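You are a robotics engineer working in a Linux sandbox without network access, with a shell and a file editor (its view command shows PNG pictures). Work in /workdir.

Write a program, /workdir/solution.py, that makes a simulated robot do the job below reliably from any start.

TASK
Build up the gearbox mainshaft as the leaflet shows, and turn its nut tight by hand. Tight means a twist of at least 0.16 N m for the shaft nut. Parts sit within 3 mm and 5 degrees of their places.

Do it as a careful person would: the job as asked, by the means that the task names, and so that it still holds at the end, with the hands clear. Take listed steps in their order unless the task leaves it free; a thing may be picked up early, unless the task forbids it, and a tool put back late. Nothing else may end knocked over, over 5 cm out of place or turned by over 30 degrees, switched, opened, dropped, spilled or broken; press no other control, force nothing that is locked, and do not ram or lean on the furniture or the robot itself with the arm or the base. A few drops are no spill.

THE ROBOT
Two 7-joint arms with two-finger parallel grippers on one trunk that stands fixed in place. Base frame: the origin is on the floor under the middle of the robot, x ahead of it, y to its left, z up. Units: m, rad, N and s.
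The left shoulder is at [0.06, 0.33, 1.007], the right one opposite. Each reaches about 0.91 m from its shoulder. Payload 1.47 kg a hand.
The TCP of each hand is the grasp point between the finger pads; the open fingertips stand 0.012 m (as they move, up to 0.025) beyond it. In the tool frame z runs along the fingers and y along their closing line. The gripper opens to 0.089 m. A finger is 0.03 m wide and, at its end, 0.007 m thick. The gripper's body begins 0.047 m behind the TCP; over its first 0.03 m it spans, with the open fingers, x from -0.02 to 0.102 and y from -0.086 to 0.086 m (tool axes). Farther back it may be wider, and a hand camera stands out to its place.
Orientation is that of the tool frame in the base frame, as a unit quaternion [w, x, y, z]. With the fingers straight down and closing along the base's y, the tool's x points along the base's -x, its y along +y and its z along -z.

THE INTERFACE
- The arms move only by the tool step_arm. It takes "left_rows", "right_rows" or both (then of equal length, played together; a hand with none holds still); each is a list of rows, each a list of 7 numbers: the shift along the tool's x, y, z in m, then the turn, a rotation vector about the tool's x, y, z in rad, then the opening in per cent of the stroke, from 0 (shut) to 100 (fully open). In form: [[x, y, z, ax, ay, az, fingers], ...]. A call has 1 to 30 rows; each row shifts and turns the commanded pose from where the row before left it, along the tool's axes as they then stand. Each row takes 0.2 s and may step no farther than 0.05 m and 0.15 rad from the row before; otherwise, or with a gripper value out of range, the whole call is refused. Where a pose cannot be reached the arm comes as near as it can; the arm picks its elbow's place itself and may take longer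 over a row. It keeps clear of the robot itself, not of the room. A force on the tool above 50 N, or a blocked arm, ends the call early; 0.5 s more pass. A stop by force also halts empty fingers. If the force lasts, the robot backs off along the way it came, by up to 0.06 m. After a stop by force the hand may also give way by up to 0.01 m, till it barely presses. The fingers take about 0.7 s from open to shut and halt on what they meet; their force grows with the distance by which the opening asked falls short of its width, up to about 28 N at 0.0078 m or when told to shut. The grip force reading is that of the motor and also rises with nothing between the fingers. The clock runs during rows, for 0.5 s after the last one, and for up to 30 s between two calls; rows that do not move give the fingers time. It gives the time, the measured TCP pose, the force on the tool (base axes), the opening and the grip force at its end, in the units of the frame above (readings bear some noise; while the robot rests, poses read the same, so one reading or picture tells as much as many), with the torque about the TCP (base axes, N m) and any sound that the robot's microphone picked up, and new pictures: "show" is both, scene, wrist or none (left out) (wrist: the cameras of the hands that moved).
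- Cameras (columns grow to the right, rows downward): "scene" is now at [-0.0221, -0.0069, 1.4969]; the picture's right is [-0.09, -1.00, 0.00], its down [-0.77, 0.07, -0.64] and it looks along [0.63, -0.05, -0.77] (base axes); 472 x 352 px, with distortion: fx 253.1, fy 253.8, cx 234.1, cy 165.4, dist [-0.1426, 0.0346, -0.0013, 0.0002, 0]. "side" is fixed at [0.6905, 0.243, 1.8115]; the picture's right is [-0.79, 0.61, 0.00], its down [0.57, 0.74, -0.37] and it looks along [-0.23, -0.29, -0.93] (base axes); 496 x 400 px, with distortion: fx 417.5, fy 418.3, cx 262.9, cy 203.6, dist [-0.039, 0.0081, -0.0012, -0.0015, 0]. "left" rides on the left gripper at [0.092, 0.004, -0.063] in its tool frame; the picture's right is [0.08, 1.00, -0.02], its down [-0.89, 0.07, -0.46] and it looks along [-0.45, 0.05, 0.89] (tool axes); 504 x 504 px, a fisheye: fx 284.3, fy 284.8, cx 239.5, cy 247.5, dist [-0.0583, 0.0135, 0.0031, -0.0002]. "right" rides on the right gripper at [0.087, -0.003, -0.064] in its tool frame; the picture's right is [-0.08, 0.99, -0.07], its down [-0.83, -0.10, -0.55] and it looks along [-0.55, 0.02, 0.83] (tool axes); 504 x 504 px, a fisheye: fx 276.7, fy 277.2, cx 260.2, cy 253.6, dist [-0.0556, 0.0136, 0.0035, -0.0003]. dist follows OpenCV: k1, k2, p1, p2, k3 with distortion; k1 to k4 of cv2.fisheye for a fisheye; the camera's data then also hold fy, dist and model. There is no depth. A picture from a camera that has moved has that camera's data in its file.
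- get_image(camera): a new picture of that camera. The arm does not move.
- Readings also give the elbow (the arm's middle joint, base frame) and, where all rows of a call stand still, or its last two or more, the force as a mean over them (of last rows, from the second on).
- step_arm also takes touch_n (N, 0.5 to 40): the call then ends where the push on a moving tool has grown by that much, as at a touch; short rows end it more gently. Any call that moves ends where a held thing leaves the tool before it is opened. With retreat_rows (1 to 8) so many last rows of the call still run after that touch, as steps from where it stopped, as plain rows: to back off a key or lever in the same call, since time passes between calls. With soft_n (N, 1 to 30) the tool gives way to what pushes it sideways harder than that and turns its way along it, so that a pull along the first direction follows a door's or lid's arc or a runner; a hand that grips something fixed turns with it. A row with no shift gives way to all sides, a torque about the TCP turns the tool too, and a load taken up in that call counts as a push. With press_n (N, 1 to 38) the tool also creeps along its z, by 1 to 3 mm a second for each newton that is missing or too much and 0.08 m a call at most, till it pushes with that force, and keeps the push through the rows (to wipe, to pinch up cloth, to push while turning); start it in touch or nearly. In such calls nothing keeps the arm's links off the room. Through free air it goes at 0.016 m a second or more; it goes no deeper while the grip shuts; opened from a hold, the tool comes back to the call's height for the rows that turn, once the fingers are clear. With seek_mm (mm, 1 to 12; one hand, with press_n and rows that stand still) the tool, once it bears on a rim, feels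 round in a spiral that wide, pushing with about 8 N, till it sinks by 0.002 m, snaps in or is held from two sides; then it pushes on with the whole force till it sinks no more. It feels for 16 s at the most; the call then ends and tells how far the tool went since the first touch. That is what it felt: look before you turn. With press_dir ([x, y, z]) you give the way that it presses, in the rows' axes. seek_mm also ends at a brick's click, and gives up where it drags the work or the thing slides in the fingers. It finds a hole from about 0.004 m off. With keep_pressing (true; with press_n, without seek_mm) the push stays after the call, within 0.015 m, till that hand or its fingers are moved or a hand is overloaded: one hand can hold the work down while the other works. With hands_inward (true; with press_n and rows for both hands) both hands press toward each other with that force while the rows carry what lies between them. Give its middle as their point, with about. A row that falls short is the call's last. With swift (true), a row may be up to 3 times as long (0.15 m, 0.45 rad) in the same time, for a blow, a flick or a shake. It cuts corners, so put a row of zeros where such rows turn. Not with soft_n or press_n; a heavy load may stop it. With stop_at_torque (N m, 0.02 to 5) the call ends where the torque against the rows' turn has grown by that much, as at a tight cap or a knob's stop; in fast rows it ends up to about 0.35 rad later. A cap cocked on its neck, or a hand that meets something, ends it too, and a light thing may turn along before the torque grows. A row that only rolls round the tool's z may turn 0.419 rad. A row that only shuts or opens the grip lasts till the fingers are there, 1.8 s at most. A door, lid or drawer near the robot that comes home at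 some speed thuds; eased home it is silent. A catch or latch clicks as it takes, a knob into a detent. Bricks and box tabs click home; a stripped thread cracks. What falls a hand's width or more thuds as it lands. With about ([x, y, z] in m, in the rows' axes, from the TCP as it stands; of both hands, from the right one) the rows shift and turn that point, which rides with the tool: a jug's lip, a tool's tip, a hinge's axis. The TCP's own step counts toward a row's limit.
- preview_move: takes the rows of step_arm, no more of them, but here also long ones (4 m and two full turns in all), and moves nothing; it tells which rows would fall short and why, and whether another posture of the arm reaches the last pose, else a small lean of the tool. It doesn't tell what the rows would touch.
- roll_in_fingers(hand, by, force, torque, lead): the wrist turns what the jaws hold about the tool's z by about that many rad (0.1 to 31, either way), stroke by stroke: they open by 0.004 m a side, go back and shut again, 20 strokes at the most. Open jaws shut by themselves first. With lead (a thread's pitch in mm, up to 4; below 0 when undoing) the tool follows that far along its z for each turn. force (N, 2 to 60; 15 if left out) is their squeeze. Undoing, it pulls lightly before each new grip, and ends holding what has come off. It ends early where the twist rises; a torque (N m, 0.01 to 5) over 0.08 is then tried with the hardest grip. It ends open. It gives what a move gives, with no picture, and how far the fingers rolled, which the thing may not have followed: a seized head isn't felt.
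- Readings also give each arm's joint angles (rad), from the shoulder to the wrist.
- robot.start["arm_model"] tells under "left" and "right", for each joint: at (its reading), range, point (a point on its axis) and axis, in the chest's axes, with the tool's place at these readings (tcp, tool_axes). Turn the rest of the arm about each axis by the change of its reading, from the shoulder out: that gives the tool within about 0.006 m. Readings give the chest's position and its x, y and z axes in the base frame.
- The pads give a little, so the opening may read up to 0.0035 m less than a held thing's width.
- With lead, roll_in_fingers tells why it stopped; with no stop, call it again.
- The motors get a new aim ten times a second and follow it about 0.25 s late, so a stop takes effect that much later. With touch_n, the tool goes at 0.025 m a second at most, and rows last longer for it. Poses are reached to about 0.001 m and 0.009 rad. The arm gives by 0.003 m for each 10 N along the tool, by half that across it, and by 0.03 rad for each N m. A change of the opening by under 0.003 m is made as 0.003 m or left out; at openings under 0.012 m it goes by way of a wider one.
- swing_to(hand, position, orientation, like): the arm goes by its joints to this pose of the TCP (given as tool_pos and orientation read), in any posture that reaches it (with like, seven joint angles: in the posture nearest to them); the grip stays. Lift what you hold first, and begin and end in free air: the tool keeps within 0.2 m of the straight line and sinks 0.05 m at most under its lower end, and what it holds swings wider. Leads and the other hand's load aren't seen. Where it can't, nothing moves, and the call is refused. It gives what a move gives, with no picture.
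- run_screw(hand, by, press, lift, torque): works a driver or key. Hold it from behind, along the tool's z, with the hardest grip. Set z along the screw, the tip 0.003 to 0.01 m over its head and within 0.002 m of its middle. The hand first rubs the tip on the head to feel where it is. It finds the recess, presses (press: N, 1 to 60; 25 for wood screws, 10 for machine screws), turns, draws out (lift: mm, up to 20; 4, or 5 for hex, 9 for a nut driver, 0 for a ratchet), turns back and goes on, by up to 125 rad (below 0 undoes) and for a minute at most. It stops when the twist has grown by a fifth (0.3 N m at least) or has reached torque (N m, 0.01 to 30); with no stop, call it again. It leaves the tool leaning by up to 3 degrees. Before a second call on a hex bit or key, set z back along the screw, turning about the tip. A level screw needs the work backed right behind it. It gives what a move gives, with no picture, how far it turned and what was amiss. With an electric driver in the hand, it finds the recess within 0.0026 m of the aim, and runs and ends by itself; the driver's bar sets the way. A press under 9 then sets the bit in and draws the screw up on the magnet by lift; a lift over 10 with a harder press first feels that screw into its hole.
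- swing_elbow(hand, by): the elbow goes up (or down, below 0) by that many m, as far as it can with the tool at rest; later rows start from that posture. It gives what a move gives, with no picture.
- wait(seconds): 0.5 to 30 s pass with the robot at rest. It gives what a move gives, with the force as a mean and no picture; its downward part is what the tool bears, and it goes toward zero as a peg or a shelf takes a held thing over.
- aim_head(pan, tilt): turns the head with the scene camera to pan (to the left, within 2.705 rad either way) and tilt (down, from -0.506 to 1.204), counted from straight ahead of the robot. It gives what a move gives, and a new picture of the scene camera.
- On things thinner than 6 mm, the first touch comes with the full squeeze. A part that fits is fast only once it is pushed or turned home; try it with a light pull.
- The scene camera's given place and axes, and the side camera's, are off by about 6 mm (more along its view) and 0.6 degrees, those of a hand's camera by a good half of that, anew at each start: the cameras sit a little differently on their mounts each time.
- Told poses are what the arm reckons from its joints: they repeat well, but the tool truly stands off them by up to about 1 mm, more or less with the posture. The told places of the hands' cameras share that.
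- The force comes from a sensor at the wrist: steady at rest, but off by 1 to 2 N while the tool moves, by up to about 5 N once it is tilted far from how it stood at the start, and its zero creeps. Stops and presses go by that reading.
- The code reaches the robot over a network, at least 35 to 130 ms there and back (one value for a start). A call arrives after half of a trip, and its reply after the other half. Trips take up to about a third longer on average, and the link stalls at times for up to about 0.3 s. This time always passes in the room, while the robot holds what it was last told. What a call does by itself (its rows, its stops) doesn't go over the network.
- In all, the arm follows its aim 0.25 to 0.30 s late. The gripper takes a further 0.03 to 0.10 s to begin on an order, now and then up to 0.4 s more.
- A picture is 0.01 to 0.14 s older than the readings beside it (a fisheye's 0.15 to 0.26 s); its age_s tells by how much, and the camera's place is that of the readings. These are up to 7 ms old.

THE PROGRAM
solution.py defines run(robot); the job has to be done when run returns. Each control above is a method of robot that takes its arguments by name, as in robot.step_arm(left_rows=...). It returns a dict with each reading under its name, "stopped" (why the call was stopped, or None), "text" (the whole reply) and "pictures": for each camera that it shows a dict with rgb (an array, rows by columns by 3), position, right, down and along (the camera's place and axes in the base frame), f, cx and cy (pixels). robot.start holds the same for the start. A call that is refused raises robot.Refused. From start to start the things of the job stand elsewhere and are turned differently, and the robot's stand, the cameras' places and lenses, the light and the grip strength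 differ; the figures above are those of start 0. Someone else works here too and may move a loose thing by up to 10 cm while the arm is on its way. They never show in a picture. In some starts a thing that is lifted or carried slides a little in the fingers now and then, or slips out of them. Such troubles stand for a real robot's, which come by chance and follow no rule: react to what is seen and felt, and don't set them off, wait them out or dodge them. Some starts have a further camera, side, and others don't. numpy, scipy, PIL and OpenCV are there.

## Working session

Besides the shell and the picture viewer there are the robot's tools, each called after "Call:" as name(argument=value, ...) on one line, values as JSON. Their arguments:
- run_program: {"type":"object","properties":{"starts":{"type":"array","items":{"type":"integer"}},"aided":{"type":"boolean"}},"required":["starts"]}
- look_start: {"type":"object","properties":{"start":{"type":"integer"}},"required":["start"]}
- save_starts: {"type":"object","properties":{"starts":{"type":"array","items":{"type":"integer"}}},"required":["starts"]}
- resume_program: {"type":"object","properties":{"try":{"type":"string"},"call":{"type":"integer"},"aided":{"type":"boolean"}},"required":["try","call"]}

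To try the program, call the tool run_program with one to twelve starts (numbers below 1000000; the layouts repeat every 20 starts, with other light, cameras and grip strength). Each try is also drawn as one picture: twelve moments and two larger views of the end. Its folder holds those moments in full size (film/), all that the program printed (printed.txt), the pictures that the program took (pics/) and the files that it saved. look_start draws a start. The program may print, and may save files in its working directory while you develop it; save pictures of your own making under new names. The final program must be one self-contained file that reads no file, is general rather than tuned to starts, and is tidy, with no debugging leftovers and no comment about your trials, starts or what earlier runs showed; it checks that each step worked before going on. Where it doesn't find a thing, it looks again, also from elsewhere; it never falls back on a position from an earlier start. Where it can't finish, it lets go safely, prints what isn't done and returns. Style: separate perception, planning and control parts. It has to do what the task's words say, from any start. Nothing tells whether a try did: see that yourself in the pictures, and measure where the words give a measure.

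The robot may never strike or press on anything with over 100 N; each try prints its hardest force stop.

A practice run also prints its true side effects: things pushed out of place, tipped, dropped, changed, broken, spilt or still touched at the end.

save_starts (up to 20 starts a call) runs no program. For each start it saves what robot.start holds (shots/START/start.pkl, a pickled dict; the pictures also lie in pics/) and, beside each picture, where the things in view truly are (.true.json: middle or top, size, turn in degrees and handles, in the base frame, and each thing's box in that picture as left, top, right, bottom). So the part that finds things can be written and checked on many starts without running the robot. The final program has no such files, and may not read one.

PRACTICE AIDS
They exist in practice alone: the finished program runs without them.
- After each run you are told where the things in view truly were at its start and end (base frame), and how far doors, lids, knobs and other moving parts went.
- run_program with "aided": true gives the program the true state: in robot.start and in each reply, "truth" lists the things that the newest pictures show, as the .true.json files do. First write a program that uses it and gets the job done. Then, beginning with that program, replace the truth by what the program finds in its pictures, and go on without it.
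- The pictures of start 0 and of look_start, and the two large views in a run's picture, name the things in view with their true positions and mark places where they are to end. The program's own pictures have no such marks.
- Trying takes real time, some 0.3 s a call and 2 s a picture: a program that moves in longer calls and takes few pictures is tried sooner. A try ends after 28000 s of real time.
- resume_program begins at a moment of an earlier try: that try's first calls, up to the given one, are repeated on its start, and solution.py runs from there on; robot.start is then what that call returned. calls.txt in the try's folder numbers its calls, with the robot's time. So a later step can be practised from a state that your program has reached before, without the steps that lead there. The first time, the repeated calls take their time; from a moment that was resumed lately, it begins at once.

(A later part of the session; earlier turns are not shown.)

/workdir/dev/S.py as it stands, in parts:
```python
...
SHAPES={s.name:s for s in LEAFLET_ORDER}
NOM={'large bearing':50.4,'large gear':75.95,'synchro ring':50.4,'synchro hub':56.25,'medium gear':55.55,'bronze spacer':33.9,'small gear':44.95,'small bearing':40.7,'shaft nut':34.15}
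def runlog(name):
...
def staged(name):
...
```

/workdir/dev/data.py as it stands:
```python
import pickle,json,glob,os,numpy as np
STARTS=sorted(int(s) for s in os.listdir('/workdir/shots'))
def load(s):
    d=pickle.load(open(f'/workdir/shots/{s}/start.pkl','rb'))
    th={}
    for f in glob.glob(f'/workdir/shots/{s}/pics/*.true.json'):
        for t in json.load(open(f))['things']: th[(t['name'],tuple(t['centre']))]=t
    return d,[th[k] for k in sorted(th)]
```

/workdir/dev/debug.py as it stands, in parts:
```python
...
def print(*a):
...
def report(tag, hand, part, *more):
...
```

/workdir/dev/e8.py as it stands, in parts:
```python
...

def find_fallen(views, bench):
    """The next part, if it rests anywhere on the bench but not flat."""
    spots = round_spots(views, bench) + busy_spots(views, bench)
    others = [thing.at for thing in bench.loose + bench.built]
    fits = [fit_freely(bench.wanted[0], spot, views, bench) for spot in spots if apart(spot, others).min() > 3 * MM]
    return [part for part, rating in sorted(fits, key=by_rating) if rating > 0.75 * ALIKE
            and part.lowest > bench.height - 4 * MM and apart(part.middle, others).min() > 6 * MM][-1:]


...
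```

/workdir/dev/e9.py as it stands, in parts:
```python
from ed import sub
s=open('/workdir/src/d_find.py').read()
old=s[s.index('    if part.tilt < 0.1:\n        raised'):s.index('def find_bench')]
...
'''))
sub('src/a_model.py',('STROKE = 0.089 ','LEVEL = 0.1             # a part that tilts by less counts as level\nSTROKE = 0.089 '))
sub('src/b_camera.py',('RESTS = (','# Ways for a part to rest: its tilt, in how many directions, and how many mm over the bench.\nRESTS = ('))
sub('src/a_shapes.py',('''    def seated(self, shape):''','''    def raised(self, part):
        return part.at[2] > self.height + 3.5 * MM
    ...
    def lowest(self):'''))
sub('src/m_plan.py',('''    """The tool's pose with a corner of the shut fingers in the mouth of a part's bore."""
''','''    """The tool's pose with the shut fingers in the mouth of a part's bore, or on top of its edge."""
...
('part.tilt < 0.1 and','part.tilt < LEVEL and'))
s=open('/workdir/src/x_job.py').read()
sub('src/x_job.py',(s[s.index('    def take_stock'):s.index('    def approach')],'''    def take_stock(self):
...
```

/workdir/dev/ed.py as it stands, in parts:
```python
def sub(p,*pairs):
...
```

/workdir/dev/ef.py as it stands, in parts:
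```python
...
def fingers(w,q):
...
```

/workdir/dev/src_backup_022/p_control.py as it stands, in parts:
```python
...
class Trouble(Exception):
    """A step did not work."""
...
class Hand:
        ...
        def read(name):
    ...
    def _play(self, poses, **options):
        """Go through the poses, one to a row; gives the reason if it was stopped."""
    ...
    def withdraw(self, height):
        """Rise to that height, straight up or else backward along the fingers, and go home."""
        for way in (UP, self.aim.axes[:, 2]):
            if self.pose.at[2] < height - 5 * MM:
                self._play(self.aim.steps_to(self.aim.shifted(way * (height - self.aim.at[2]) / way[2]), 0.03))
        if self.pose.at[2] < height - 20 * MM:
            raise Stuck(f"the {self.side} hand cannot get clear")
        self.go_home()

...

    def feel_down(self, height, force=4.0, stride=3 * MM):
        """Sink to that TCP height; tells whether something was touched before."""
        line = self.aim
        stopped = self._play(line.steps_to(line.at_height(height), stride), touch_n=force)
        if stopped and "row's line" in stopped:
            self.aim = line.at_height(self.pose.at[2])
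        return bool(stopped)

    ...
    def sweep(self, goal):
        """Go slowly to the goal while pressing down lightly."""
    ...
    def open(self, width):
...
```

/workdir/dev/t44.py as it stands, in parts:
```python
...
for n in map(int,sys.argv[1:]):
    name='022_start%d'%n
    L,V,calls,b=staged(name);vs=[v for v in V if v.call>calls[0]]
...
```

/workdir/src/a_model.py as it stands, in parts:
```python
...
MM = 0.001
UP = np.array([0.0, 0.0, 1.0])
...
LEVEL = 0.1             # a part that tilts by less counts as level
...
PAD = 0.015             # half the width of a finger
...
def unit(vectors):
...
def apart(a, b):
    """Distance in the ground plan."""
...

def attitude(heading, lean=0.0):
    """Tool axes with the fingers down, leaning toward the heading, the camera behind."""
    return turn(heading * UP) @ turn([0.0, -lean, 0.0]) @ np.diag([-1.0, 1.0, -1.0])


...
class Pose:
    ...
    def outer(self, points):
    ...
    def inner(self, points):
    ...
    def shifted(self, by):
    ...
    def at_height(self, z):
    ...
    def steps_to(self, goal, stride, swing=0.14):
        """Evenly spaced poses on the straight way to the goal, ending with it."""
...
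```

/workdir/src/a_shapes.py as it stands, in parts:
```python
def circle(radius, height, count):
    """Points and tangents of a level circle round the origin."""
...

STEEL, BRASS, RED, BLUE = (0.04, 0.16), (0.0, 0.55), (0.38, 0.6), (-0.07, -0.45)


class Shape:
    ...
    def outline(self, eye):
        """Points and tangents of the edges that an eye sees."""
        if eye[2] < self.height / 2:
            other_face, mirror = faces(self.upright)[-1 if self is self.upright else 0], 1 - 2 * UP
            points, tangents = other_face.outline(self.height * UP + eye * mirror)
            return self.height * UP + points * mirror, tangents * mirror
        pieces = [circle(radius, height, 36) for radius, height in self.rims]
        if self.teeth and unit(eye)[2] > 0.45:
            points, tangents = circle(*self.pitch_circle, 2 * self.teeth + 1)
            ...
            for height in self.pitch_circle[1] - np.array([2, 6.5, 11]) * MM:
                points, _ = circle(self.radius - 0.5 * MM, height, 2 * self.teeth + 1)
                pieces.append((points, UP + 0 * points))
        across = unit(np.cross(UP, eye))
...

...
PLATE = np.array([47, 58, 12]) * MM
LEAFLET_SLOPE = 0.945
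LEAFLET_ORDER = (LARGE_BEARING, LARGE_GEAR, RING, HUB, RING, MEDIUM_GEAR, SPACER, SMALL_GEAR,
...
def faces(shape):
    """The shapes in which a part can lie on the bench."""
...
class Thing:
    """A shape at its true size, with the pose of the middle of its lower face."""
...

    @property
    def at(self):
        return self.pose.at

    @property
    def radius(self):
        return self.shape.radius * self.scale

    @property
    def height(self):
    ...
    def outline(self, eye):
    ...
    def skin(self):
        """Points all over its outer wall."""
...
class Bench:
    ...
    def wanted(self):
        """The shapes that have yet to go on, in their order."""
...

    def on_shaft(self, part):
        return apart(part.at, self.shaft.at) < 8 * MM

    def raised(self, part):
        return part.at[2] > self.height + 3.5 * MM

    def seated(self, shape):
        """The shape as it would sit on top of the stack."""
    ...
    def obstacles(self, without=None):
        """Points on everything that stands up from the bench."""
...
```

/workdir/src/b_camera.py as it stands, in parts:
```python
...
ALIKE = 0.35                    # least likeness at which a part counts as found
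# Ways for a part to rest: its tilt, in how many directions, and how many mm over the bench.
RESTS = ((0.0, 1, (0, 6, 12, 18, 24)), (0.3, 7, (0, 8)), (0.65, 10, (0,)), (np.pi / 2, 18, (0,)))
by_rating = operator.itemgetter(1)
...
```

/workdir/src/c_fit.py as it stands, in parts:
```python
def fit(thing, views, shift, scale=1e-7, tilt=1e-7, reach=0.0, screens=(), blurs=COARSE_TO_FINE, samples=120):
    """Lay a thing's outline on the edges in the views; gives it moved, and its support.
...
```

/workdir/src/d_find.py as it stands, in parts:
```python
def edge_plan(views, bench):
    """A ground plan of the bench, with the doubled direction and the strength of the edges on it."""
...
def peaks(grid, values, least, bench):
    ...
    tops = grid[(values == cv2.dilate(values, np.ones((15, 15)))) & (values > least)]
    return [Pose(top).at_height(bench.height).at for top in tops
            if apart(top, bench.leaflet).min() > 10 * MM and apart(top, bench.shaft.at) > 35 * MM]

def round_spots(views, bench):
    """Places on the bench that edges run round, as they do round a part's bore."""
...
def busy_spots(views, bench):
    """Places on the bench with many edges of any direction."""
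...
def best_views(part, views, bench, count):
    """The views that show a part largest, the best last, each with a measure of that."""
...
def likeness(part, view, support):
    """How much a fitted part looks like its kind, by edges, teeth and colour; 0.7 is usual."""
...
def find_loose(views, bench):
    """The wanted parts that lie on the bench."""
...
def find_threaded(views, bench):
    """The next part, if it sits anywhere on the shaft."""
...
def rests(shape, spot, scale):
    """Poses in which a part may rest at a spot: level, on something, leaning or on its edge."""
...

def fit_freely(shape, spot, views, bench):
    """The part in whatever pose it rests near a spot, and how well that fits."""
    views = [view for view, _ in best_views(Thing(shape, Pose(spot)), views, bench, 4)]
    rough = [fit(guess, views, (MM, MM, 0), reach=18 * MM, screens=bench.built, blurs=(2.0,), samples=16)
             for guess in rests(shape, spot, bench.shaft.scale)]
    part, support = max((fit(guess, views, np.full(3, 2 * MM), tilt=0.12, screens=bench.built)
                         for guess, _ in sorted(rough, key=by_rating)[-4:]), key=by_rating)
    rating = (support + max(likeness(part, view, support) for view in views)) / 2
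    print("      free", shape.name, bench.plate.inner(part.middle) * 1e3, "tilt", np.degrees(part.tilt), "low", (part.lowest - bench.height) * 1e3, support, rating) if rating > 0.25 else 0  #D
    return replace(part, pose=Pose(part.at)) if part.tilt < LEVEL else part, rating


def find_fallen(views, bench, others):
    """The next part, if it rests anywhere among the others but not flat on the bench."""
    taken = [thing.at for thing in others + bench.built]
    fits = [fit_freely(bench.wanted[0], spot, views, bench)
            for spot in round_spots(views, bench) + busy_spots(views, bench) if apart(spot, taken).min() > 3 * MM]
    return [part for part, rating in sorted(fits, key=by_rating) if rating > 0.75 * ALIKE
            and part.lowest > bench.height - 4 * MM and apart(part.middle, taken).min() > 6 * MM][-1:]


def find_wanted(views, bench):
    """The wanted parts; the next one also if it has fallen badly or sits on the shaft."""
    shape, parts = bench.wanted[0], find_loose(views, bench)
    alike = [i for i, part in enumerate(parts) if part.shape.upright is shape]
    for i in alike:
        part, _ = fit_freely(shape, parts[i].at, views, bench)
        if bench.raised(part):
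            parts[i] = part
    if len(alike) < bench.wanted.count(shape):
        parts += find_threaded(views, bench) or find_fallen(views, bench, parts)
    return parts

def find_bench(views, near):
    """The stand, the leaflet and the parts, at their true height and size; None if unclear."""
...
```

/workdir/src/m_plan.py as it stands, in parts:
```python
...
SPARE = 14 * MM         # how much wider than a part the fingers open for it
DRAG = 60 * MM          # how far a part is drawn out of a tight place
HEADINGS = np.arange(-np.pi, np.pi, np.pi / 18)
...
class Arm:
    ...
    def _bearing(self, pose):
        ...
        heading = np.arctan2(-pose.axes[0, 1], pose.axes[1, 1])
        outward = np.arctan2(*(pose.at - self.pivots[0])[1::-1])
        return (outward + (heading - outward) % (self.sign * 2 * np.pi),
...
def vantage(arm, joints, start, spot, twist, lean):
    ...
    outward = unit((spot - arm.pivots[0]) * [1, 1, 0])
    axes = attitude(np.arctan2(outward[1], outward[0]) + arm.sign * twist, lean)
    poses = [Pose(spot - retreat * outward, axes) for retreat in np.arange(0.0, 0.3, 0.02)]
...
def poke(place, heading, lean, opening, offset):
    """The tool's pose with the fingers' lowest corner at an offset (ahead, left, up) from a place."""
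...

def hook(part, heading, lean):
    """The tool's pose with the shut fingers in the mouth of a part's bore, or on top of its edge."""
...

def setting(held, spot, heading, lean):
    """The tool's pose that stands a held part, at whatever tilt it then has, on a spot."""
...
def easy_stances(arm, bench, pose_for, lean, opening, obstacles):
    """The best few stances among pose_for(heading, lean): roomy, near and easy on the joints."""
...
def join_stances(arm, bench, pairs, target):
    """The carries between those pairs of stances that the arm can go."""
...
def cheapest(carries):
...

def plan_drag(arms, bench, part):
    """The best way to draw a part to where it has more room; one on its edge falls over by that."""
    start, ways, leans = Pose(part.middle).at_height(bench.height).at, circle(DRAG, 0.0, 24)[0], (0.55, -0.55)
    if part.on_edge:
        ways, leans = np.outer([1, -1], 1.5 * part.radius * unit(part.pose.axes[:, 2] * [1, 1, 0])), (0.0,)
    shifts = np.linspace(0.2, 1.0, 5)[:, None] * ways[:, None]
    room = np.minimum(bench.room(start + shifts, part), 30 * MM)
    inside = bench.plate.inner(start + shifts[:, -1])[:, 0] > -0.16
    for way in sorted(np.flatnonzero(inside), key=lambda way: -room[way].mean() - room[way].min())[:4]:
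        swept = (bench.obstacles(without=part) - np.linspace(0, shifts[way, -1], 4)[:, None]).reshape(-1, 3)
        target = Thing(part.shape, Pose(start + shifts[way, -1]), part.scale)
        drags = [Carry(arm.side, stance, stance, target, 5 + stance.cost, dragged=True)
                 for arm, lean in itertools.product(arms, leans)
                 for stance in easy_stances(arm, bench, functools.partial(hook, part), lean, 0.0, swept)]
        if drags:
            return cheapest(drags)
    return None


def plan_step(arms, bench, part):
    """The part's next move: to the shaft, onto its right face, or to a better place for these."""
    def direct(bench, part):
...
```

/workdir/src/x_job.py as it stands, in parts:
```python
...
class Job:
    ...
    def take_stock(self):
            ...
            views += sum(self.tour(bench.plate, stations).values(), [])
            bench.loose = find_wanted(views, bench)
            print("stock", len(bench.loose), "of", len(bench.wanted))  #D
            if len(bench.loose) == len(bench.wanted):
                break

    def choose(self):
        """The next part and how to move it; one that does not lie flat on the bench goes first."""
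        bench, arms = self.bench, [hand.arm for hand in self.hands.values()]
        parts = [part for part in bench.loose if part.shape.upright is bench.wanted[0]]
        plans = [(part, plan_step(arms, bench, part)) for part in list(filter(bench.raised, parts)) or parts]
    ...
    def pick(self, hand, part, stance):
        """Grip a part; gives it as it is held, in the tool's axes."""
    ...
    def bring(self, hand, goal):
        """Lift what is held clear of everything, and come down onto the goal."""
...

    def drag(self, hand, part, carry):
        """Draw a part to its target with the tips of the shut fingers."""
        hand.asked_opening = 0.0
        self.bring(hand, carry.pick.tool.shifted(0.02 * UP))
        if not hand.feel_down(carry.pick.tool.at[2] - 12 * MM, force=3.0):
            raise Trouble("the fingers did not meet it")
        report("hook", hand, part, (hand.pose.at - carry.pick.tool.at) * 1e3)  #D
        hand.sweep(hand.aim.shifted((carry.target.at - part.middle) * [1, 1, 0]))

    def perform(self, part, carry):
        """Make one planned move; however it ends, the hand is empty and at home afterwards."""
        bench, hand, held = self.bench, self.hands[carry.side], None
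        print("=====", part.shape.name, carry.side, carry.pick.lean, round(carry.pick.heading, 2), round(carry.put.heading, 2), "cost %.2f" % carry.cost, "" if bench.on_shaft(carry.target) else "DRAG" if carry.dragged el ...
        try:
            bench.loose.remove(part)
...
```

```bash
cd /workdir/dev && cat calls.py; python calls.py 023_start3 1166 1174 j | cut -c1-260; python calls.py 023_start3 1083 1090 | cut -c1-260
```

```text
from S import *
import sys
L=runlog(sys.argv[1]);a,b=int(sys.argv[2]),int(sys.argv[3])
for i,(n,kw,r) in list(enumerate(L))[a:b+1]:
    side=kw.get('hand') or ('left' if 'left_rows' in kw else 'right')
    if 'clock' not in r: print(i,n,kw);continue
    print(i,n[:6],{k:(len(v) if 'rows' in k else v) for k,v in kw.items() if k not in('position','orientation','like','press_dir')},r['clock'],np.array(r[side+'_tool_pos'])*1e3,'F',r[side+'_contact_force'],'T',r[side+'_wrist_torque'],'w',r[side+'_grip_width'],np.array(r[side+'_joint angles']) if len(sys.argv)>4 else '',r['text'].split('head pan')[-1][24:90])
1166 step_a {'right_rows': 4} 2789.5 [ 339.2 -550.6  956.9] F [-0.5, -0.3, 0.7] T [0.02, -0.05, 0.01] w 0.0 [-0.56 -0.38 -0.1   2.44 -0.04  1.08 -2.48] 
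1167 step_a {'right_rows': 20} 2795.0 [693.3 -72.6 956.1] F [-0.5, 0.0, 0.5] T [-0.02, -0.05, 0.02] w 0.0 [ 0.23  0.93  0.4   0.73 -0.32  1.53 -2.47] 
1168 step_a {'right_rows': 9} 2798.3 [691.2 -71.5 822.1] F [-0.3, 0.0, 0.8] T [-0.01, -0.03, 0.02] w 0.0 [ 0.17  0.95  0.39  1.08 -0.35  1.17 -2.42] 
1169 step_a {'right_rows': 11, 'touch_n': 3.0} 2800.9 [691.9 -71.1 801.8] F [-0.6, -0.4, 1.2] T [0.08, -0.08, 0.01] w 0.0 [ 0.17  0.98  0.39  1.09 -0.36  1.13 -2.41] opped in row 10 (right hand): the force on the tool changed by as 
1170 step_a {'right_rows': 12, 'press_n': 3.0} 2803.9 [712.2 -55.5 801.6] F [-1.6, -0.8, 3.7] T [0.04, -0.02, 0.02] w 0.0 [ 0.24  1.13  0.37  0.81 -0.36  1.25 -2.44] 
1171 step_a {'right_rows': 4, 'touch_n': 1.0} 2805.2 [712.2 -55.5 801.6] F [-0.7, -0.6, 1.6] T [0.03, -0.05, 0.02] w 0.0 [ 0.24  1.13  0.37  0.81 -0.36  1.25 -2.44] opped in row 3 (right hand): the force on the tool changed by as m
1172 step_a {'right_rows': 6} 2807.1 [711.9 -56.6 914.5] F [-0.4, -0.1, 0.5] T [0.02, -0.04, 0.01] w 0.0 [ 0.33  1.16  0.33  0.4  -0.31  1.6  -2.5 ] 
1173 step_a {'right_rows': 2} 2808.3 [710.7 -57.2 921.4] F [-0.4, -0.1, 0.6] T [0.01, -0.03, 0.03] w 0.0 [ 0.34  1.14  0.25  0.42 -0.23  1.59 -2.52] 
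1083 step_a {'right_rows': 20} 2555.3 [671.5 -85.7 956.8] F [-0.5, 0.1, 0.9] T [-0.03, -0.04, 0.03] w 0.0  
1084 step_a {'right_rows': 10} 2557.9 [671.3 -85.9 817.7] F [-0.7, 0.1, 0.9] T [-0.02, -0.08, 0.04] w 0.0  
1085 step_a {'right_rows': 11, 'touch_n': 3.0} 2560.2 [672.4 -86.3 801.7] F [-0.6, -0.1, 1.1] T [-0.01, -0.09, 0.03] w 0.0  opped in row 8 (right hand): the force on the tool changed by as m
1086 step_a {'right_rows': 12, 'press_n': 3.0} 2563.3 [692.2 -70.5 801.4] F [-1.6, -0.4, 3.3] T [-0.05, -0.05, 0.03] w 0.0  
1087 step_a {'right_rows': 4, 'touch_n': 1.0} 2564.6 [692.2 -70.5 801.4] F [-0.5, -0.1, 1.5] T [-0.01, -0.08, 0.02] w 0.0  opped in row 3 (right hand): the force on the tool changed by as m
1088 step_a {'right_rows': 6} 2566.6 [693.8 -69.8 958.8] F [-0.6, 0.2, 1.0] T [-0.05, -0.07, 0.03] w 0.0  
1089 step_a {'right_rows': 21} 2571.5 [ 339.6 -548.8 1061.6] F [-0.6, 0.1, 0.7] T [-0.03, -0.07, 0.03] w 0.0  
1090 step_a {'left_rows': 10} 2574.2 [593.6 510.2 958.7] F [0.3, -0.2, 0.7] T [0.03, 0.04, 0.0] w 0.0488  
```

```bash
cd /workdir/dev && cat > e10.py <<'E'
from ed import sub
s=open('/workdir/src/m_plan.py').read()
sub('src/m_plan.py',(s[s.index('def hook('):s.index('def setting(')],'''def hook(part, way, heading, lean):
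    """The tool's pose with the shut fingers in a part's bore, or behind it if it stands on its edge."""
    if part.on_edge:
        behind = part.middle - (part.height / 2 + PAD + 8 * MM) * unit(way)
        return poke(behind, heading, lean, 0.0, [-PAD, 0.0, 0.55 * part.radius])
    return poke(part.pose.outer(part.height * UP), heading, lean, 0.0, -3 * MM * UP)


'''),(s[s.index('def plan_drag('):s.index('def plan_step(')],'''def plan_drag(arms, bench, part):
    """The best way to shove a part to where it has more room; one on its edge falls over by that."""
    start, ways, leans = Pose(part.middle).at_height(bench.height).at, circle(DRAG, 0.0, 24)[0], (0.55, -0.55)
    if part.on_edge:
        ways, leans = np.outer([DRAG, -DRAG], unit(part.pose.axes[:, 2] * [1, 1, 0])), (0.0,)
    ways = ways[bench.inland(start + ways) > 35 * MM]
    room = np.minimum(bench.room(start + np.linspace(0.2 * ways, ways, 5), part), 30 * MM)
    for way in ways[np.argsort(-room.mean(0) - room.min(0), kind="stable")]:
        swept = (bench.obstacles(without=part) - np.linspace(0, way, 4)[:, None]).reshape(-1, 3)
        drags = []
        for arm, lean in itertools.product(arms, leans):
            pairs = [(stance, replace(stance, tool=stance.tool.shifted(way), above=stance.above.shifted(way),
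                                      cost=part.on_edge * abs(np.sin(2 * (stance.heading - azimuth(way))))))
                     for stance in easy_stances(arm, bench, functools.partial(hook, part, way), lean, 0.0, swept)]
            drags += join_stances(arm, bench, pairs, Thing(part.shape, Pose(start + way), part.scale))
        if drag := cheapest(drags):
            return replace(drag, cost=drag.cost + 5, dragged=True)
    return None


'''),
('np.arctan2(*(pose.at - self.pivots[0])[1::-1])','azimuth(pose.at - self.pivots[0])'),
('np.arctan2(outward[1], outward[0])','azimuth(outward)'),
('is drawn out of a tight place','is shoved out of a bad place'))
sub('src/a_model.py',('def attitude(','''def azimuth(vector):
    return np.arctan2(vector[1], vector[0])


def attitude('''))
sub('src/a_shapes.py',('''    def raised(self, part):''','''    def inland(self, points):
        """How far points lie behind the bench's front edge."""
        return self.plate.inner(points)[..., 0] + FRONT

    def raised(self, part):'''),
('LEAFLET_SLOPE =','FRONT = 0.195           # from the bench\'s front edge to the stand\nLEAFLET_SLOPE ='),
('''            other_face, mirror = faces(self.upright)[-1 if self is self.upright else 0], 1 - 2 * UP
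            points, tangents = other_face.outline(self.height * UP + eye * mirror)
            return self.height * UP + points * mirror, tangents * mirror
''','''            other_face, flip = faces(self.upright)[-1 if self is self.upright else 0], np.array([1, -1, -1])
            points, tangents = other_face.outline(self.height * UP + eye * flip)
            return self.height * UP + points * flip, tangents * flip
'''),
('''                points, _ = circle(self.radius - 0.5 * MM, height, 2 * self.teeth + 1)
                pieces.append((points, UP + 0 * points))''','''                points, tangents = circle(self.radius - 0.5 * MM, height, 2 * self.teeth + 1)
                pieces.append((points, UP + HELIX * tangents))'''),
('''(-0.07, -0.45)
''','''(-0.07, -0.45)
HELIX = 0.35            # slant of the gears' teeth
'''))
s=open('/workdir/src/x_job.py').read()
sub('src/x_job.py',(s[s.index('    def drag('):s.index('    def perform')],'''    def drag(self, hand, part, carry):
        """Shove a part to its target with the tips of the shut fingers."""
        start, end = carry.pick.tool, carry.put.tool
        hand.asked_opening = 0.0
        self.bring(hand, start.shifted(0.025 * UP))
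        if part.on_edge:
            if hand.feel_down(start.at[2]):
                raise Trouble("the fingers met something")
            hand.feel_toward(end, force=8.0)
        elif hand.feel_down(start.at[2] - 30 * MM, force=3.0):
            report("hook", hand, part, (hand.pose.at - carry.pick.tool.at) * 1e3)  #D
            hand.sweep(end.at_height(hand.aim.at[2]))

'''))
s=open('/workdir/src/p_control.py').read()
sub('src/p_control.py',('''    def feel_down(self''','''    def feel_toward(self, goal, force, stride=3 * MM):
        """Go slowly to the goal; gives the reason if a touch of that force ended it."""
        return self._play(self.aim.steps_to(goal, stride), touch_n=force)

    def feel_down(self'''),
('stopped = self._play(line.steps_to(line.at_height(height), stride), touch_n=force)','stopped = self.feel_toward(line.at_height(height), force, stride)'),
('''straight up or else backward along the fingers, and go home."""
        for way in (UP, self.aim.axes[:, 2]):''','''straight up or else backward, and go home."""
        for way in (UP, self.aim.axes[:, 2], UP + unit((self.arm.pivots[0] - self.aim.at) * [1, 1, 0])):'''))
E
python e10.py; cat > t46.py <<'E'
from S import *
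import S
_p=print
S.print=lambda *a:0
D=[]
for n in (2,3,6,16,101,108,119):
    name='022_start%d'%n
    L,V,calls,b=staged(name);vs=[v for v in V if v.call>calls[0]]
    T={(t['name'],tuple(t['centre'])):t for v in vs for t in v.truth or [] if t['name'] in NOM}
    spots=busy_spots(vs,b)
    g,_,st=edge_plan(vs,b);prof=st[:60].mean(1);print('front',b.plate.inner(g[prof.argmax(),0])[0]*1e3)
    for t in T.values():
        c=np.array(t['centre'])
        if t['tilt']==90 and 'gear' in t['name']:
            s=min(spots,key=lambda s:apart(s,c));o=[]
            for S.HELIX in (-.45,-.3,0,.3,.45):
                p,r=fit_freely(SHAPES[t['name']],s,vs,b);o.append('%.2f/%.1f'%(r,np.linalg.norm(p.middle-c)*1e3))
            print(t['name'],*o)
E
python t46.py
```

```text
front -199.99999999999997
front -198.0
large gear 0.24/1.9 0.26/2.1 0.29/1.8 0.31/1.6 0.33/1.4
small gear 0.24/2.7 0.27/2.6 0.33/2.9 0.35/3.0 0.35/2.7
front -197.99999999999994
front -197.99999999999997
large gear 0.13/16.4 0.14/16.2 0.16/13.0 0.24/3.0 0.25/3.0
front -201.99999999999997
front -195.99999999999997
small gear 0.22/6.9 0.24/6.9 0.28/2.0 0.31/1.8 0.31/2.0
front -195.99999999999994
```

```bash
cd /workdir/dev && cat > e11.py <<'E'
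from ed import sub
s=open('/workdir/src/d_find.py').read()
sub('src/d_find.py',(s[s.index('def fit_freely('):s.index('def find_wanted(')],'''def fit_freely(shape, spot, views, bench):
    """The part in whatever pose it rests near a spot, and how well that fits."""
    def refine(guess):
        shift = np.array([2, 2, 0 if guess.on_edge else 2]) * MM
        part, support = fit(guess, views, shift, tilt=0.12, screens=bench.built)
        rating = 0.0 if bench.sunk(part) else (support + max(likeness(part, view, support) for view in views)) / 2
        return (replace(part, pose=Pose(part.at)) if part.tilt < LEVEL else part), rating

    views = [view for view, _ in best_views(Thing(shape, Pose(spot)), views, bench, 4)]
    rough = [fit(guess, views, (MM, MM, 0), reach=18 * MM, screens=bench.built, blurs=(2.0,), samples=16)
             for guess in rests(shape, spot, bench.shaft.scale)]
    likely = [guess for guess, _ in sorted(rough, key=by_rating) if not bench.sunk(guess)][-5:]
    return max(map(refine, likely), key=by_rating, default=(rough[0][0], 0.0))


def find_fallen(views, bench, others):
    """The next part, if it rests anywhere among the others but not flat on the bench."""
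    taken = [thing.at for thing in others + bench.built]
    spots = [spot for spot in round_spots(views, bench) + busy_spots(views, bench) if apart(spot, taken).min() > 3 * MM]
    fits = sorted((fit_freely(bench.wanted[0], spot, views, bench) for spot in spots), key=by_rating)
    for part, rating in fits[-3:]: print("      free", bench.plate.inner(part.middle) * 1e3, "tilt", round(np.degrees(part.tilt)), "low", round((part.lowest - bench.height) * 1e3), round(rating, 2), "taken", round(apart(part.middle, taken).min() * 1e3))  #D
    return [part for part, rating in fits if rating > ALIKE / 2 and apart(part.middle, taken).min() > 6 * MM][-1:]


'''),
('''    return [Pose(top).at_height(bench.height).at for top in tops
            if apart(top, bench.leaflet).min() > 10 * MM and apart(top, bench.shaft.at) > 35 * MM]''',
'''    return [Pose(top).at_height(bench.height).at for top in tops if bench.inland(top) > 5 * MM
            and apart(top, bench.leaflet).min() > 10 * MM and apart(top, bench.shaft.at) > 35 * MM]'''))
sub('src/a_shapes.py',('''    def seated(self, shape):''','''    def sunk(self, part):
        """Whether a part so placed would reach into the bench or the stand's base plate."""
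        in_plate = (PLATE - abs(self.plate.inner(part.skin()))).min(1).max()
        return max(in_plate, self.height - part.lowest) > 4.5 * MM

    def seated(self, shape):'''),('HELIX = 0.35 ','HELIX = 0.4  '),('FRONT = 0.195','FRONT = 0.198'))
sub('src/b_camera.py',('(np.pi / 2, 18, (0,))','(np.pi / 2, 17, (0, 12))'))
E
python e11.py; cat > t47.py <<'E'
from S import *
import S,sys
S.print=lambda *a:0
for n in sys.argv[1:]:
    name='022_start'+n
    L,V,calls,b=staged(name);vs=[v for v in V if v.call>calls[0]]
    T=list({(t['name'],tuple(t['centre'])):t for v in vs for t in v.truth or [] if t['name'] in NOM}.values())
    vs=vs[:12];spots=round_spots(vs,b)+busy_spots(vs,b)
    for t in T:
        c=np.array(t['centre'])
        if 0<t['tilt']<180 or t['foot_top_z'][0]-b.height>.003:
            taken=[u['centre'] for u in T if u is not t]+[b.shaft.at]
            odd=[u['centre'] for u in T if u is not t and (0<u['tilt']<180 or u['foot_top_z'][0]-b.height>.003)]
            F=[fit_freely(SHAPES[t['name']],s,vs,b) for s in spots if apart(s,taken).min()>.003 and (apart(s,odd).min()>.03 or apart(s,c)<.03)]
            F=[f for f in F if apart(f[0].middle,taken).min()>.006]
            tr=max([f for f in F if np.linalg.norm(f[0].middle-c)<.008],key=by_rating,default=(0,0));fa=max([f for f in F if np.linalg.norm(f[0].middle-c)>=.008],key=by_rating)
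            print(n,'%-14s %3d true %.2f false %.2f'%(t['name'],t['tilt'],tr[1],fa[1]),*(['<<<',b.plate.inner(fa[0].middle)*1e3,round(np.degrees(fa[0].tilt)),round(apart(fa[0].middle,c)*1e3),round(apart(fa[0].middle,taken).min()*1e3)] if fa[1]>tr[1]-.06 else []),flush=True)
E
export OMP_NUM_THREADS=1 OPENBLAS_NUM_THREADS=1; python t47.py 2 3 6 > a.txt & python t47.py 16 101 108 119 > b.txt; wait; cat a.txt b.txt
```

```text
2 large bearing   90 true 0.45 false 0.03
2 medium gear     16 true 0.58 false 0.21
2 bronze spacer    0 true 0.67 false 0.16
2 shaft nut        0 true 0.57 false 0.27
3 large gear      90 true 0.30 false 0.17
3 medium gear     17 true 0.59 false 0.15
3 bronze spacer   20 true 0.69 false 0.27
3 small gear      90 true 0.37 false 0.23
3 small bearing   15 true 0.71 false 0.30
3 shaft nut       19 true 0.55 false 0.17
6 large bearing    7 true 0.75 false 0.17
6 synchro hub     90 true 0.44 false 0.23
6 bronze spacer   25 true 0.00 false 0.28 <<< [-48.32 -18.64  27.79] 103 151 52
6 small gear      14 true 0.54 false 0.20
6 small bearing   90 true 0.45 false 0.33
6 synchro ring    17 true 0.70 false 0.39
16 large gear      90 true 0.26 false 0.14
16 small bearing   37 true 0.54 false 0.28
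16 synchro ring     7 true 0.53 false 0.32
16 shaft nut       17 true 0.43 false 0.25
101 synchro hub      7 true 0.00 false 0.22 <<< [-45.09 -20.13  35.78] 110 121 49
101 bronze spacer   90 true 0.38 false 0.22
101 synchro ring    29 true 0.50 false 0.34
108 large gear       0 true 0.58 false 0.15
108 synchro hub     12 true 0.67 false 0.19
108 small gear      90 true 0.36 false 0.22
108 synchro ring    12 true 0.00 false 0.33 <<< [-49.64   5.74  36.17] 96 115 50
119 large gear       9 true 0.42 false 0.13
119 bronze spacer   28 true 0.51 false 0.31
119 small gear       0 true 0.53 false 0.19
119 small bearing   19 true 0.60 false 0.31
119 synchro ring    90 true 0.46 false 0.36
119 synchro ring    90 true 0.45 false 0.36
```

```bash
cd /workdir/dev && cat > e12.py <<'E'
from ed import sub
s=open('/workdir/src/d_find.py').read()
sub('src/d_find.py',(s[s.index('def find_wanted('):s.index('def find_bench(')],'''def find_wanted(views, bench):
    """The wanted parts on the bench, with a check whether the next one truly lies flat."""
    def checked(part):
        free, rating = fit_freely(bench.wanted[0], part.at, views, bench)
        return free if rating > ALIKE and bench.raised(free) else part

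    return [checked(part) if bench.is_next(part) else part for part in find_loose(views, bench)]


'''),('def find_fallen(views, bench, others):','def find_fallen(views, bench):'),('others + bench.built','bench.loose + bench.built'))
sub('src/b_camera.py',('(np.pi / 2, 17, (0, 12))','(np.pi / 2, 17, (0,))'))
sub('src/a_shapes.py',('''    def on_shaft(self, part):''','''    @property
    def lacks_next(self):
        """Whether a part of the next kind is unaccounted for."""
        return sum(map(self.is_next, self.loose)) < self.wanted.count(self.wanted[0])

    def is_next(self, part):
        return part.shape.upright is self.wanted[0]

    def on_shaft(self, part):'''))
sub('src/x_job.py',('''            bench.loose = find_wanted(views, bench)
''','''            bench.loose = find_wanted(views, bench)
            if bench.lacks_next:
                bench.loose += find_threaded(views, bench)
'''),('''== len(bench.wanted):
                break
''','''== len(bench.wanted):
                break
        if bench.lacks_next:
            bench.loose += find_fallen(views, bench)
'''),('[part for part in bench.loose if part.shape.upright is bench.wanted[0]]','list(filter(bench.is_next, bench.loose))'))
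E
python e12.py; cd ..; ./build.sh dev/debug.py dev/stage3.py
```

```text
(no output)
```

Call:
run_program(starts=[3,6,16,108,119,101], aided=true)

```text
start 3: the program ran to its end; ended at 2971 s after 1252 calls; force stops 0; side effects: none; picture: runs/024_start3/film.png
truly, at the start (base frame, m): large bearing middle [0.596, 0.321, 0.751], turned 146.0 degrees; large gear middle [0.662, 0.003, 0.756], turned 103.0 degrees; synchro hub middle [0.633, 0.217, 0.756], turned -44.0 degrees; medium gear middle [0.722, -0.208, 0.754], turned -123.0 degrees; bronze spacer middle [0.682, -0.094, 0.749], turned 64.0 degrees; small gear middle [0.735, 0.449, 0.75], turned 147.0 degrees; small bearing middle [0.488, 0.218, 0.749], turned -77.0 degrees; synchro ring middle [0.52, 0.024, 0.747], turned -46.0 degrees; synchro ring middle [0.549, -0.196, 0.747], turned -68.0 degrees; shaft nut middle [0.529, 0.385, 0.75], turned 160.0 degrees
truly, at the end (base frame, m): 
synchro hub: it is no longer where it was; looking again
The mainshaft is built up and its nut is tight.

start 6: the program ran to its end; ended at 1658 s after 704 calls; force stops 0; side effects: gs ring1 on the floor; picture: runs/024_start6/film.png
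truly, at the start (base frame, m): large bearing middle [0.578, 0.357, 0.745], turned -43.0 degrees; large gear middle [0.643, -0.075, 0.75], turned -112.0 degrees; synchro hub middle [0.569, 0.185, 0.75], turned 47.0 degrees; medium gear middle [0.557, -0.139, 0.749], turned -34.0 degrees; bronze spacer middle [0.691, -0.292, 0.744], turned -158.0 degrees; small gear middle [0.635, 0.014, 0.745], turned -163.0 degrees; small bearing middle [0.5, 0.306, 0.744], turned 84.0 degrees; synchro ring middle [0.691, -0.173, 0.742], turned -145.0 degrees; synchro ring middle [0.461, 0.439, 0.742], turned 152.0 degrees; shaft nut middle [0.463, 0.156, 0.744], turned 79.0 degrees
truly, at the end (base frame, m): large bearing middle [0.61, 0.104, 0.775], turned -45.0 degrees; large gear middle [0.61, 0.104, 0.795], turned -73.0 degrees; synchro hub middle [0.569, 0.185, 0.75], turned 47.0 degrees; medium gear middle [0.557, -0.139, 0.749], turned -34.0 degrees; bronze spacer middle [0.691, -0.292, 0.744], turned -158.0 degrees; small gear middle [0.635, 0.014, 0.745], turned -163.0 degrees; small bearing middle [0.5, 0.306, 0.744], turned 84.0 degrees; synchro ring middle [0.691, -0.173, 0.742], turned -145.0 degrees; synchro ring middle [3.174, -0.624, 0.023], turned -27.0 degrees; shaft nut middle [0.463, 0.156, 0.744], turned 79.0 degrees
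synchro ring: it is out of reach; looking again
synchro ring: it is out of reach; looking again
synchro ring: it is out of reach; looking again
synchro ring: it is out of reach; looking again
synchro ring: it is out of reach; looking again
synchro ring: it is out of reach; looking again
synchro ring: it is out of reach; looking again
synchro ring: it is out of reach; looking again
synchro ring: it is out of reach; looking again
Stopped: the synchro ring could not be fitted. Not done: synchro ring, synchro hub, synchro ring, medium gear, bronze spacer, small gear, small bearing, shaft nut.

start 16: the program ran to its end; ended at 1072 s after 493 calls; force stops 0; side effects: none; picture: runs/024_start16/film.png
truly, at the start (base frame, m): large bearing middle [0.444, -0.483, 0.742], turned 141.0 degrees; large gear middle [0.595, -0.039, 0.748], turned -81.0 degrees; synchro hub middle [0.47, -0.254, 0.747], turned -115.0 degrees; medium gear middle [0.606, 0.063, 0.746], turned -61.0 degrees; bronze spacer middle [0.713, 0.127, 0.741], turned 97.0 degrees; small gear middle [0.556, -0.211, 0.742], turned 79.0 degrees; small bearing middle [0.517, -0.397, 0.741], turned -116.0 degrees; synchro ring middle [0.456, -0.01, 0.739], turned -115.0 degrees; synchro ring middle [0.657, -0.507, 0.739], turned -134.0 degrees; shaft nut middle [0.492, 0.124, 0.742], turned 120.0 degrees
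truly, at the end (base frame, m): large bearing middle [0.579, -0.133, 0.771], turned -119.0 degrees; large gear middle [0.458, -0.117, 0.748], turned -18.0 degrees; synchro hub middle [0.47, -0.254, 0.747], turned -115.0 degrees; medium gear middle [0.606, 0.063, 0.746], turned -61.0 degrees; bronze spacer middle [0.713, 0.127, 0.741], turned 97.0 degrees; small gear middle [0.557, -0.211, 0.742], turned 79.0 degrees; small bearing middle [0.517, -0.397, 0.741], turned -116.0 degrees; synchro ring middle [0.456, -0.01, 0.739], turned -115.0 degrees; synchro ring middle [0.657, -0.507, 0.739], turned -134.0 degrees; shaft nut middle [0.492, 0.124, 0.742], turned 120.0 degrees
large gear: it is no longer where it was; looking again
large gear: it is no longer where it was; looking again
large gear: it is no longer where it was; looking again
large gear: it is no longer where it was; looking again
large gear: it is no longer where it was; looking again
large gear: it is no longer where it was; looking again
large gear: it is no longer where it was; looking again
large gear: it is no longer where it was; looking again
Stopped: the large gear could not be fitted. Not done: large gear, synchro ring, synchro hub, synchro ring, medium gear, bronze spacer, small gear, small bearing, shaft nut.

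start 108: the program ran to its end; ended at 2430 s after 1076 calls; force stops 0; side effects: none; picture: runs/024_start108/film.png
truly, at the start (base frame, m): large bearing middle [0.372, 0.117, 0.75], turned 85.0 degrees; large gear middle [0.609, -0.044, 0.755], turned -103.0 degrees; synchro hub middle [0.405, 0.339, 0.754], turned 165.0 degrees; medium gear middle [0.444, -0.056, 0.753], turned -168.0 degrees; bronze spacer middle [0.435, 0.129, 0.748], turned 139.0 degrees; small gear middle [0.568, -0.13, 0.749], turned -60.0 degrees; small bearing middle [0.45, -0.284, 0.748], turned 19.0 degrees; synchro ring middle [0.641, -0.335, 0.746], turned 34.0 degrees; synchro ring middle [0.608, -0.188, 0.746], turned 173.0 degrees; shaft nut middle [0.533, 0.156, 0.749], turned 159.0 degrees
truly, at the end (base frame, m): large bearing middle [0.527, 0.063, 0.778], turned 31.0 degrees; large gear middle [0.527, 0.064, 0.798], turned -133.0 degrees; synchro hub middle [0.526, 0.063, 0.822], turned 94.0 degrees; medium gear middle [0.527, 0.064, 0.844], turned -156.0 degrees; bronze spacer middle [0.527, 0.064, 0.86], turned 137.0 degrees; small gear middle [0.526, 0.064, 0.872], turned -95.0 degrees; small bearing middle [0.526, 0.064, 0.885], turned 65.0 degrees; synchro ring middle [0.527, 0.063, 0.81], turned 104.0 degrees; synchro ring middle [0.526, 0.064, 0.833], turned 12.0 degrees; shaft nut middle [0.526, 0.064, 0.897], turned -130.0 degrees
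large gear: it slipped out of the fingers; looking again
synchro hub: it may not be home; looking again
The mainshaft is built up and its nut is tight.

start 119: the program ran to its end; ended at 2583 s after 1126 calls; force stops 0; side effects: none; picture: runs/024_start119/film.png
truly, at the start (base frame, m): large bearing middle [0.41, -0.103, 0.747], turned 149.0 degrees; large gear middle [0.612, -0.141, 0.752], turned 75.0 degrees; synchro hub middle [0.362, -0.044, 0.752], turned -140.0 degrees; medium gear middle [0.627, -0.28, 0.75], turned -57.0 degrees; bronze spacer middle [0.469, 0.096, 0.745], turned 134.0 degrees; small gear middle [0.541, -0.253, 0.746], turned -170.0 degrees; small bearing middle [0.346, 0.068, 0.745], turned 18.0 degrees; synchro ring middle [0.432, 0.021, 0.743], turned -73.0 degrees; synchro ring middle [0.375, 0.328, 0.743], turned -82.0 degrees; shaft nut middle [0.465, 0.207, 0.746], turned 113.0 degrees
truly, at the end (base frame, m): large bearing middle [0.529, -0.016, 0.777], turned 118.0 degrees; large gear middle [0.529, -0.016, 0.797], turned -169.0 degrees; synchro hub middle [0.529, -0.016, 0.822], turned -100.0 degrees; medium gear middle [0.53, -0.016, 0.845], turned 58.0 degrees; bronze spacer middle [0.529, -0.016, 0.862], turned 111.0 degrees; small gear middle [0.529, -0.016, 0.875], turned 68.0 degrees; small bearing middle [0.529, -0.016, 0.888], turned -70.0 degrees; synchro ring middle [0.529, -0.016, 0.81], turned -123.0 degrees; synchro ring middle [0.529, -0.016, 0.834], turned -169.0 degrees; shaft nut middle [0.529, -0.016, 0.901], turned -134.0 degrees
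The mainshaft is built up and its nut is tight.

start 101: the program ran to its end; ended at 1470 s after 604 calls; force stops 0; side effects: gs first on the floor; picture: runs/024_start101/film.png
truly, at the start (base frame, m): large bearing middle [0.44, -0.05, 0.741], turned 3.0 degrees; large gear middle [0.394, 0.3, 0.746], turned -90.0 degrees; synchro hub middle [0.525, -0.081, 0.745], turned 73.0 degrees; medium gear middle [0.641, -0.226, 0.744], turned 98.0 degrees; bronze spacer middle [0.412, 0.03, 0.739], turned 150.0 degrees; small gear middle [0.551, 0.165, 0.74], turned -56.0 degrees; small bearing middle [0.472, -0.211, 0.739], turned -127.0 degrees; synchro ring middle [0.631, -0.028, 0.737], turned 11.0 degrees; synchro ring middle [0.566, 0.405, 0.737], turned 176.0 degrees; shaft nut middle [0.489, 0.267, 0.74], turned 173.0 degrees
truly, at the end (base frame, m): large bearing middle [0.552, 0.043, 0.77], turned -103.0 degrees; large gear middle [0.903, -0.241, 0.006], turned 179.0 degrees; synchro hub middle [0.525, -0.081, 0.745], turned 73.0 degrees; medium gear middle [0.641, -0.226, 0.744], turned 98.0 degrees; bronze spacer middle [0.412, 0.03, 0.739], turned 150.0 degrees; small gear middle [0.551, 0.165, 0.74], turned -56.0 degrees; small bearing middle [0.472, -0.211, 0.739], turned -127.0 degrees; synchro ring middle [0.631, -0.028, 0.737], turned 11.0 degrees; synchro ring middle [0.566, 0.405, 0.737], turned 176.0 degrees; shaft nut middle [0.489, 0.267, 0.74], turned 173.0 degrees
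large gear: it was not found; looking again
large gear: it was not found; looking again
large gear: it was not found; looking again
large gear: it was not found; looking again
large gear: it was not found; looking again
large gear: it was not found; looking again
large gear: it was not found; looking again
large gear: it was not found; looking again
large gear: it was not found; looking again
Stopped: the large gear could not be fitted. Not done: large gear, synchro ring, synchro hub, synchro ring, medium gear, bronze spacer, small gear, small bearing, shaft nut.
```

```bash
cd /workdir/runs && for s in 6 101 16; do echo "#### $s"; tac 024_start$s/out.txt | sed '/^STAGE/q' | tac | head -n 17 | cut -c1-150; done; echo; for s in 3 108 119; do awk '/^STAGE/{printf "\n%s: ",$0; skip=1; next} /=====/{if(skip){skip=0}else printf "%s ", ($0~/DRAG/?"D":$0~/TOPPLE/?"T":$0~/RELAY/?"R":"P")}' 024_start$s/out.txt | tr '\n' ';' | sed 's/STAGE //g;s/ True//g'; echo; done
```

```text
#### 6
STAGE synchro ring plate True
===== synchro ring left 0.0 1.57 0.52 cost 0.32 RELAY call 257
    near[259] TRUE [0.4 0.  0.1] 0 | [ 0.2  1.  -0. ] like 0.67 0.07
    near[261] TRUE [0.8 0.3 0.1] 0 | [ 0.2 -0.4 -0. ] like 0.68 0.06
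    shut[265] TRUE [0.8 0.3 0.1] 0 | w -0.03 inhand [-0.1  0.1 -0.1] [-0.4 -0.4] 0.77
      [271] ['heard: thud, thud']
trouble the left hand did not arrive (out of reach)
    threaded? [-0.1  0.2 -7.7] 0.32 [np.float64(0.28), np.float64(0.32), np.float64(0.21), np.float64(0.21), 0.32, 0.32]
stock 7 of 8
    threaded? [-0.1  0.2 -7.7] 0.32 [np.float64(0.28), np.float64(0.32), np.float64(0.21), np.float64(0.21), 0.32, 0.32]
stock 7 of 8
      free [-52.  -25.2  24.9] tilt 97 low -1 0.32 taken 58
      free [-48.6  -5.6  24.6] tilt 101 low -1 0.37 taken 49
      free [   9.1 -288.3    2.9] tilt 0 low -1 0.62 taken 1
synchro ring: it is out of reach; looking again
    threaded? [-0.2  0.2 -7.9] 0.32 [np.float64(0.25), 0.32, np.float64(0.22), np.float64(0.23), 0.32, 0.32]
stock 7 of 8
#### 101
STAGE large gear part True
===== large gear left 0.3 1.92 0.35 cost 0.54 RELAY call 158
    near[160] TRUE [ 1.1 -0.1 -0.1] 0 | [ 0.5 -0.1 -0. ] like 0.65 0.02
    near[162] TRUE [ 1.  -0.1 -0.1] 0 | [-0.   0.2 -0. ] like 0.55 0.13
    shut[166] TRUE [ 1.  -0.1 -0.1] 0 | w 0.3 inhand [ 0.8  0.5 -0.6] [-0.1 -1.2] 0.44
      [172] ['heard: thud, thud']
    threaded? [  0.6  -0.2 -21.6] 0.19 [np.float64(-0.31), np.float64(-0.19), np.float64(-0.17), np.float64(-0.31), np.float64(-0.1), np.float64(-0.26
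stock 8 of 9
    threaded? [  0.6  -0.2 -21.6] 0.19 [np.float64(-0.31), np.float64(-0.19), np.float64(-0.17), np.float64(-0.31), np.float64(-0.1), np.float64(-0.26
stock 8 of 9
      free [135.  -52.8  37. ] tilt 93 low -1 0.12 taken 85
      free [ 62.5 -91.   36.9] tilt 93 low -1 0.13 taken 4
      free [ -54.7 -109.    39.3] tilt 82 low 0 0.16 taken 3
large gear: it was not found; looking again
    threaded? [ -1.   -0.7 -22.4] 0.19 [np.float64(-0.31), np.float64(-0.31), np.float64(-0.21), np.float64(-0.33), np.float64(-0.12), np.float64(-0.0
stock 8 of 9
    threaded? [ -1.   -0.7 -22.4] 0.19 [np.float64(-0.31), np.float64(-0.31), np.float64(-0.21), np.float64(-0.33), np.float64(-0.12), np.float64(-0.0
#### 16
STAGE large gear plate True
===== large gear right 0.0 -1.57 -0.52 cost 0.29 RELAY call 141
    near[143] TRUE [2.1 0.3 1.8] 0 | [-0.4  1.3 -0. ] like 0.62 0.04
    near[145] TRUE [2.2 0.3 1.8] 0 | [ 0.  0. -0.] like 0.59 0.07
    shut[149] TRUE [2.2 0.3 1.8] 0 | w -0.93 inhand [ 1.3  0.2 -0.7] [ 1.3 -1.4] 0.35
    threaded? [  1.7  -1.7 -21.6] 0.2 [np.float64(-0.19), np.float64(-0.18), np.float64(-0.28), np.float64(-0.28), np.float64(-0.2), np.float64(-0.1)]
stock 8 of 9
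    threaded? [  1.7  -1.7 -21.6] 0.2 [np.float64(-0.19), np.float64(-0.18), np.float64(-0.28), np.float64(-0.28), np.float64(-0.2), np.float64(-0.1)]
stock 8 of 9
      free [ -2.1 192.5  13.1] tilt 17 low -4 0.18 taken 6
      free [-69.2  -4.4  20.7] tilt 17 low -2 0.52 taken 69
      free [-69.3  -4.4  20.4] tilt 16 low -2 0.52 taken 69
  CHOSE err [ 0.5 -1.1  3.9] tilt 18 16  z 8.43
===== large gear right -0.55 -1.57 -1.57 cost 5.66 DRAG call 206
    hook[209] TRUE [0.1 0.5 3.9] 18 | [ 0.2  0.1 -2.4]
stock 9 of 9
  CHOSE err [ 0.1 -1.6  1.8] tilt 0 0  z 0.0

;large bearing part: D P ;large gear plate: D P ;synchro ring edge: D P ;synchro hub part: P P ;synchro ring plate: P ;medium gear edge: D T P ;bronze spacer part: D P ;small gear plate: D P ;small bearing edge: D P ;shaft nut edge: D R P 
;large bearing plate: P ;large gear edge: D P P ;synchro ring part: D P ;synchro hub plate: D P ;synchro ring edge: D P ;medium gear part: D P ;bronze spacer plate: P ;small gear edge: D P ;small bearing part: P ;shaft nut plate: P 
;large bearing part: P ;large gear plate: P ;synchro ring edge: D P ;synchro hub part: P ;synchro ring plate: D P ;medium gear edge: D T P ;bronze spacer part: D P ;small gear plate: D P ;small bearing edge: D P ;shaft nut edge: D P 
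```

```bash
cd /workdir/dev && python calls.py 024_start6 265 273 | cut -c1-220; tail -n 9 ../runs/024_start16/out.txt | cut -c1-150; cat > t48.py <<'E'
from S import *
L=runlog('024_start16');ims=[]
for i,(n,kw,r) in list(enumerate(L))[-8:]:
    for s,p in (r.get('pictures') or {}).items(): ims.append(p['rgb']);print(i,s)
cv2.imwrite('o.png',np.hstack(ims[-2:])[...,::-1])
E
python t48.py
```

```text
265 step_a {'left_rows': 1, 'show': 'wrist'} 603.7 [461.2 438.3 761.3] F [-0.3, 0.0, 0.4] T [-0.02, -0.04, 0.0] w 0.0507  
266 step_a {'left_rows': 7} 605.8 [460.9 438.8 952. ] F [-0.2, 0.2, -0.6] T [-0.03, -0.02, 0.0] w 0.0507  
267 step_a {'left_rows': 13} 609.0 [565.   69.5 953.2] F [-0.4, 0.4, -0.4] T [-0.06, -0.05, 0.0] w 0.0507  
268 step_a {'left_rows': 11} 611.8 [569.7  69.1 818.2] F [-8.1, 6.3, 22.6] T [0.25, -1.43, 0.52] w 0.0507  
269 step_a {'left_rows': 5} 613.4 [571.7  70.2 936.8] F [-0.4, 0.5, -0.9] T [-0.08, -0.05, -0.01] w 0.0507  
270 step_a {'left_rows': 1} 614.4 [572.   70.1 937.6] F [-0.2, -0.1, 0.3] T [0.01, -0.02, 0.0] w 0.0644  
271 step_a {'left_rows': 1} 615.2 [572.   69.3 953.2] F [-0.1, 0.1, 0.2] T [-0.02, -0.01, 0.01] w 0.0644  rd: thud, thud
272 step_a {'left_rows': 19} 619.6 [ 339.1  549.6 1060.3] F [-0.1, -0.1, 0.3] T [0.02, -0.01, 0.0] w 0.0644  
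273 step_a {'left_rows': 9} 622.9 [558.2 503.6 953.3] F [-0.4, 0.0, 0.3] T [-0.01, -0.04, 0.0] w 0.0644  
large gear: it is no longer where it was; looking again
stock 9 of 9
  CHOSE err [ 0.3 -1.4  1.8] tilt 0 0  z 0.0
===== large gear right 0.63 -0.87 -0.17 cost 1.17  call 487
    near[489] TRUE [-0.5 -2.6  1.8] 0 | [ 2.7 -0.6 -0. ] like 0.5 0.46
    near[491] TRUE [ 2.4 -2.8  1.8] 0 | [-1.7  2.3 -0. ] like 0.14 0.1
large gear: it is no longer where it was; looking again
Stopped: the large gear could not be fitted. Not done: large gear, synchro ring, synchro hub, synchro ring, medium gear, bronze spacer, small gear, sm
calls 494 clock 1071.9 cpu 178
489 right
491 right
```

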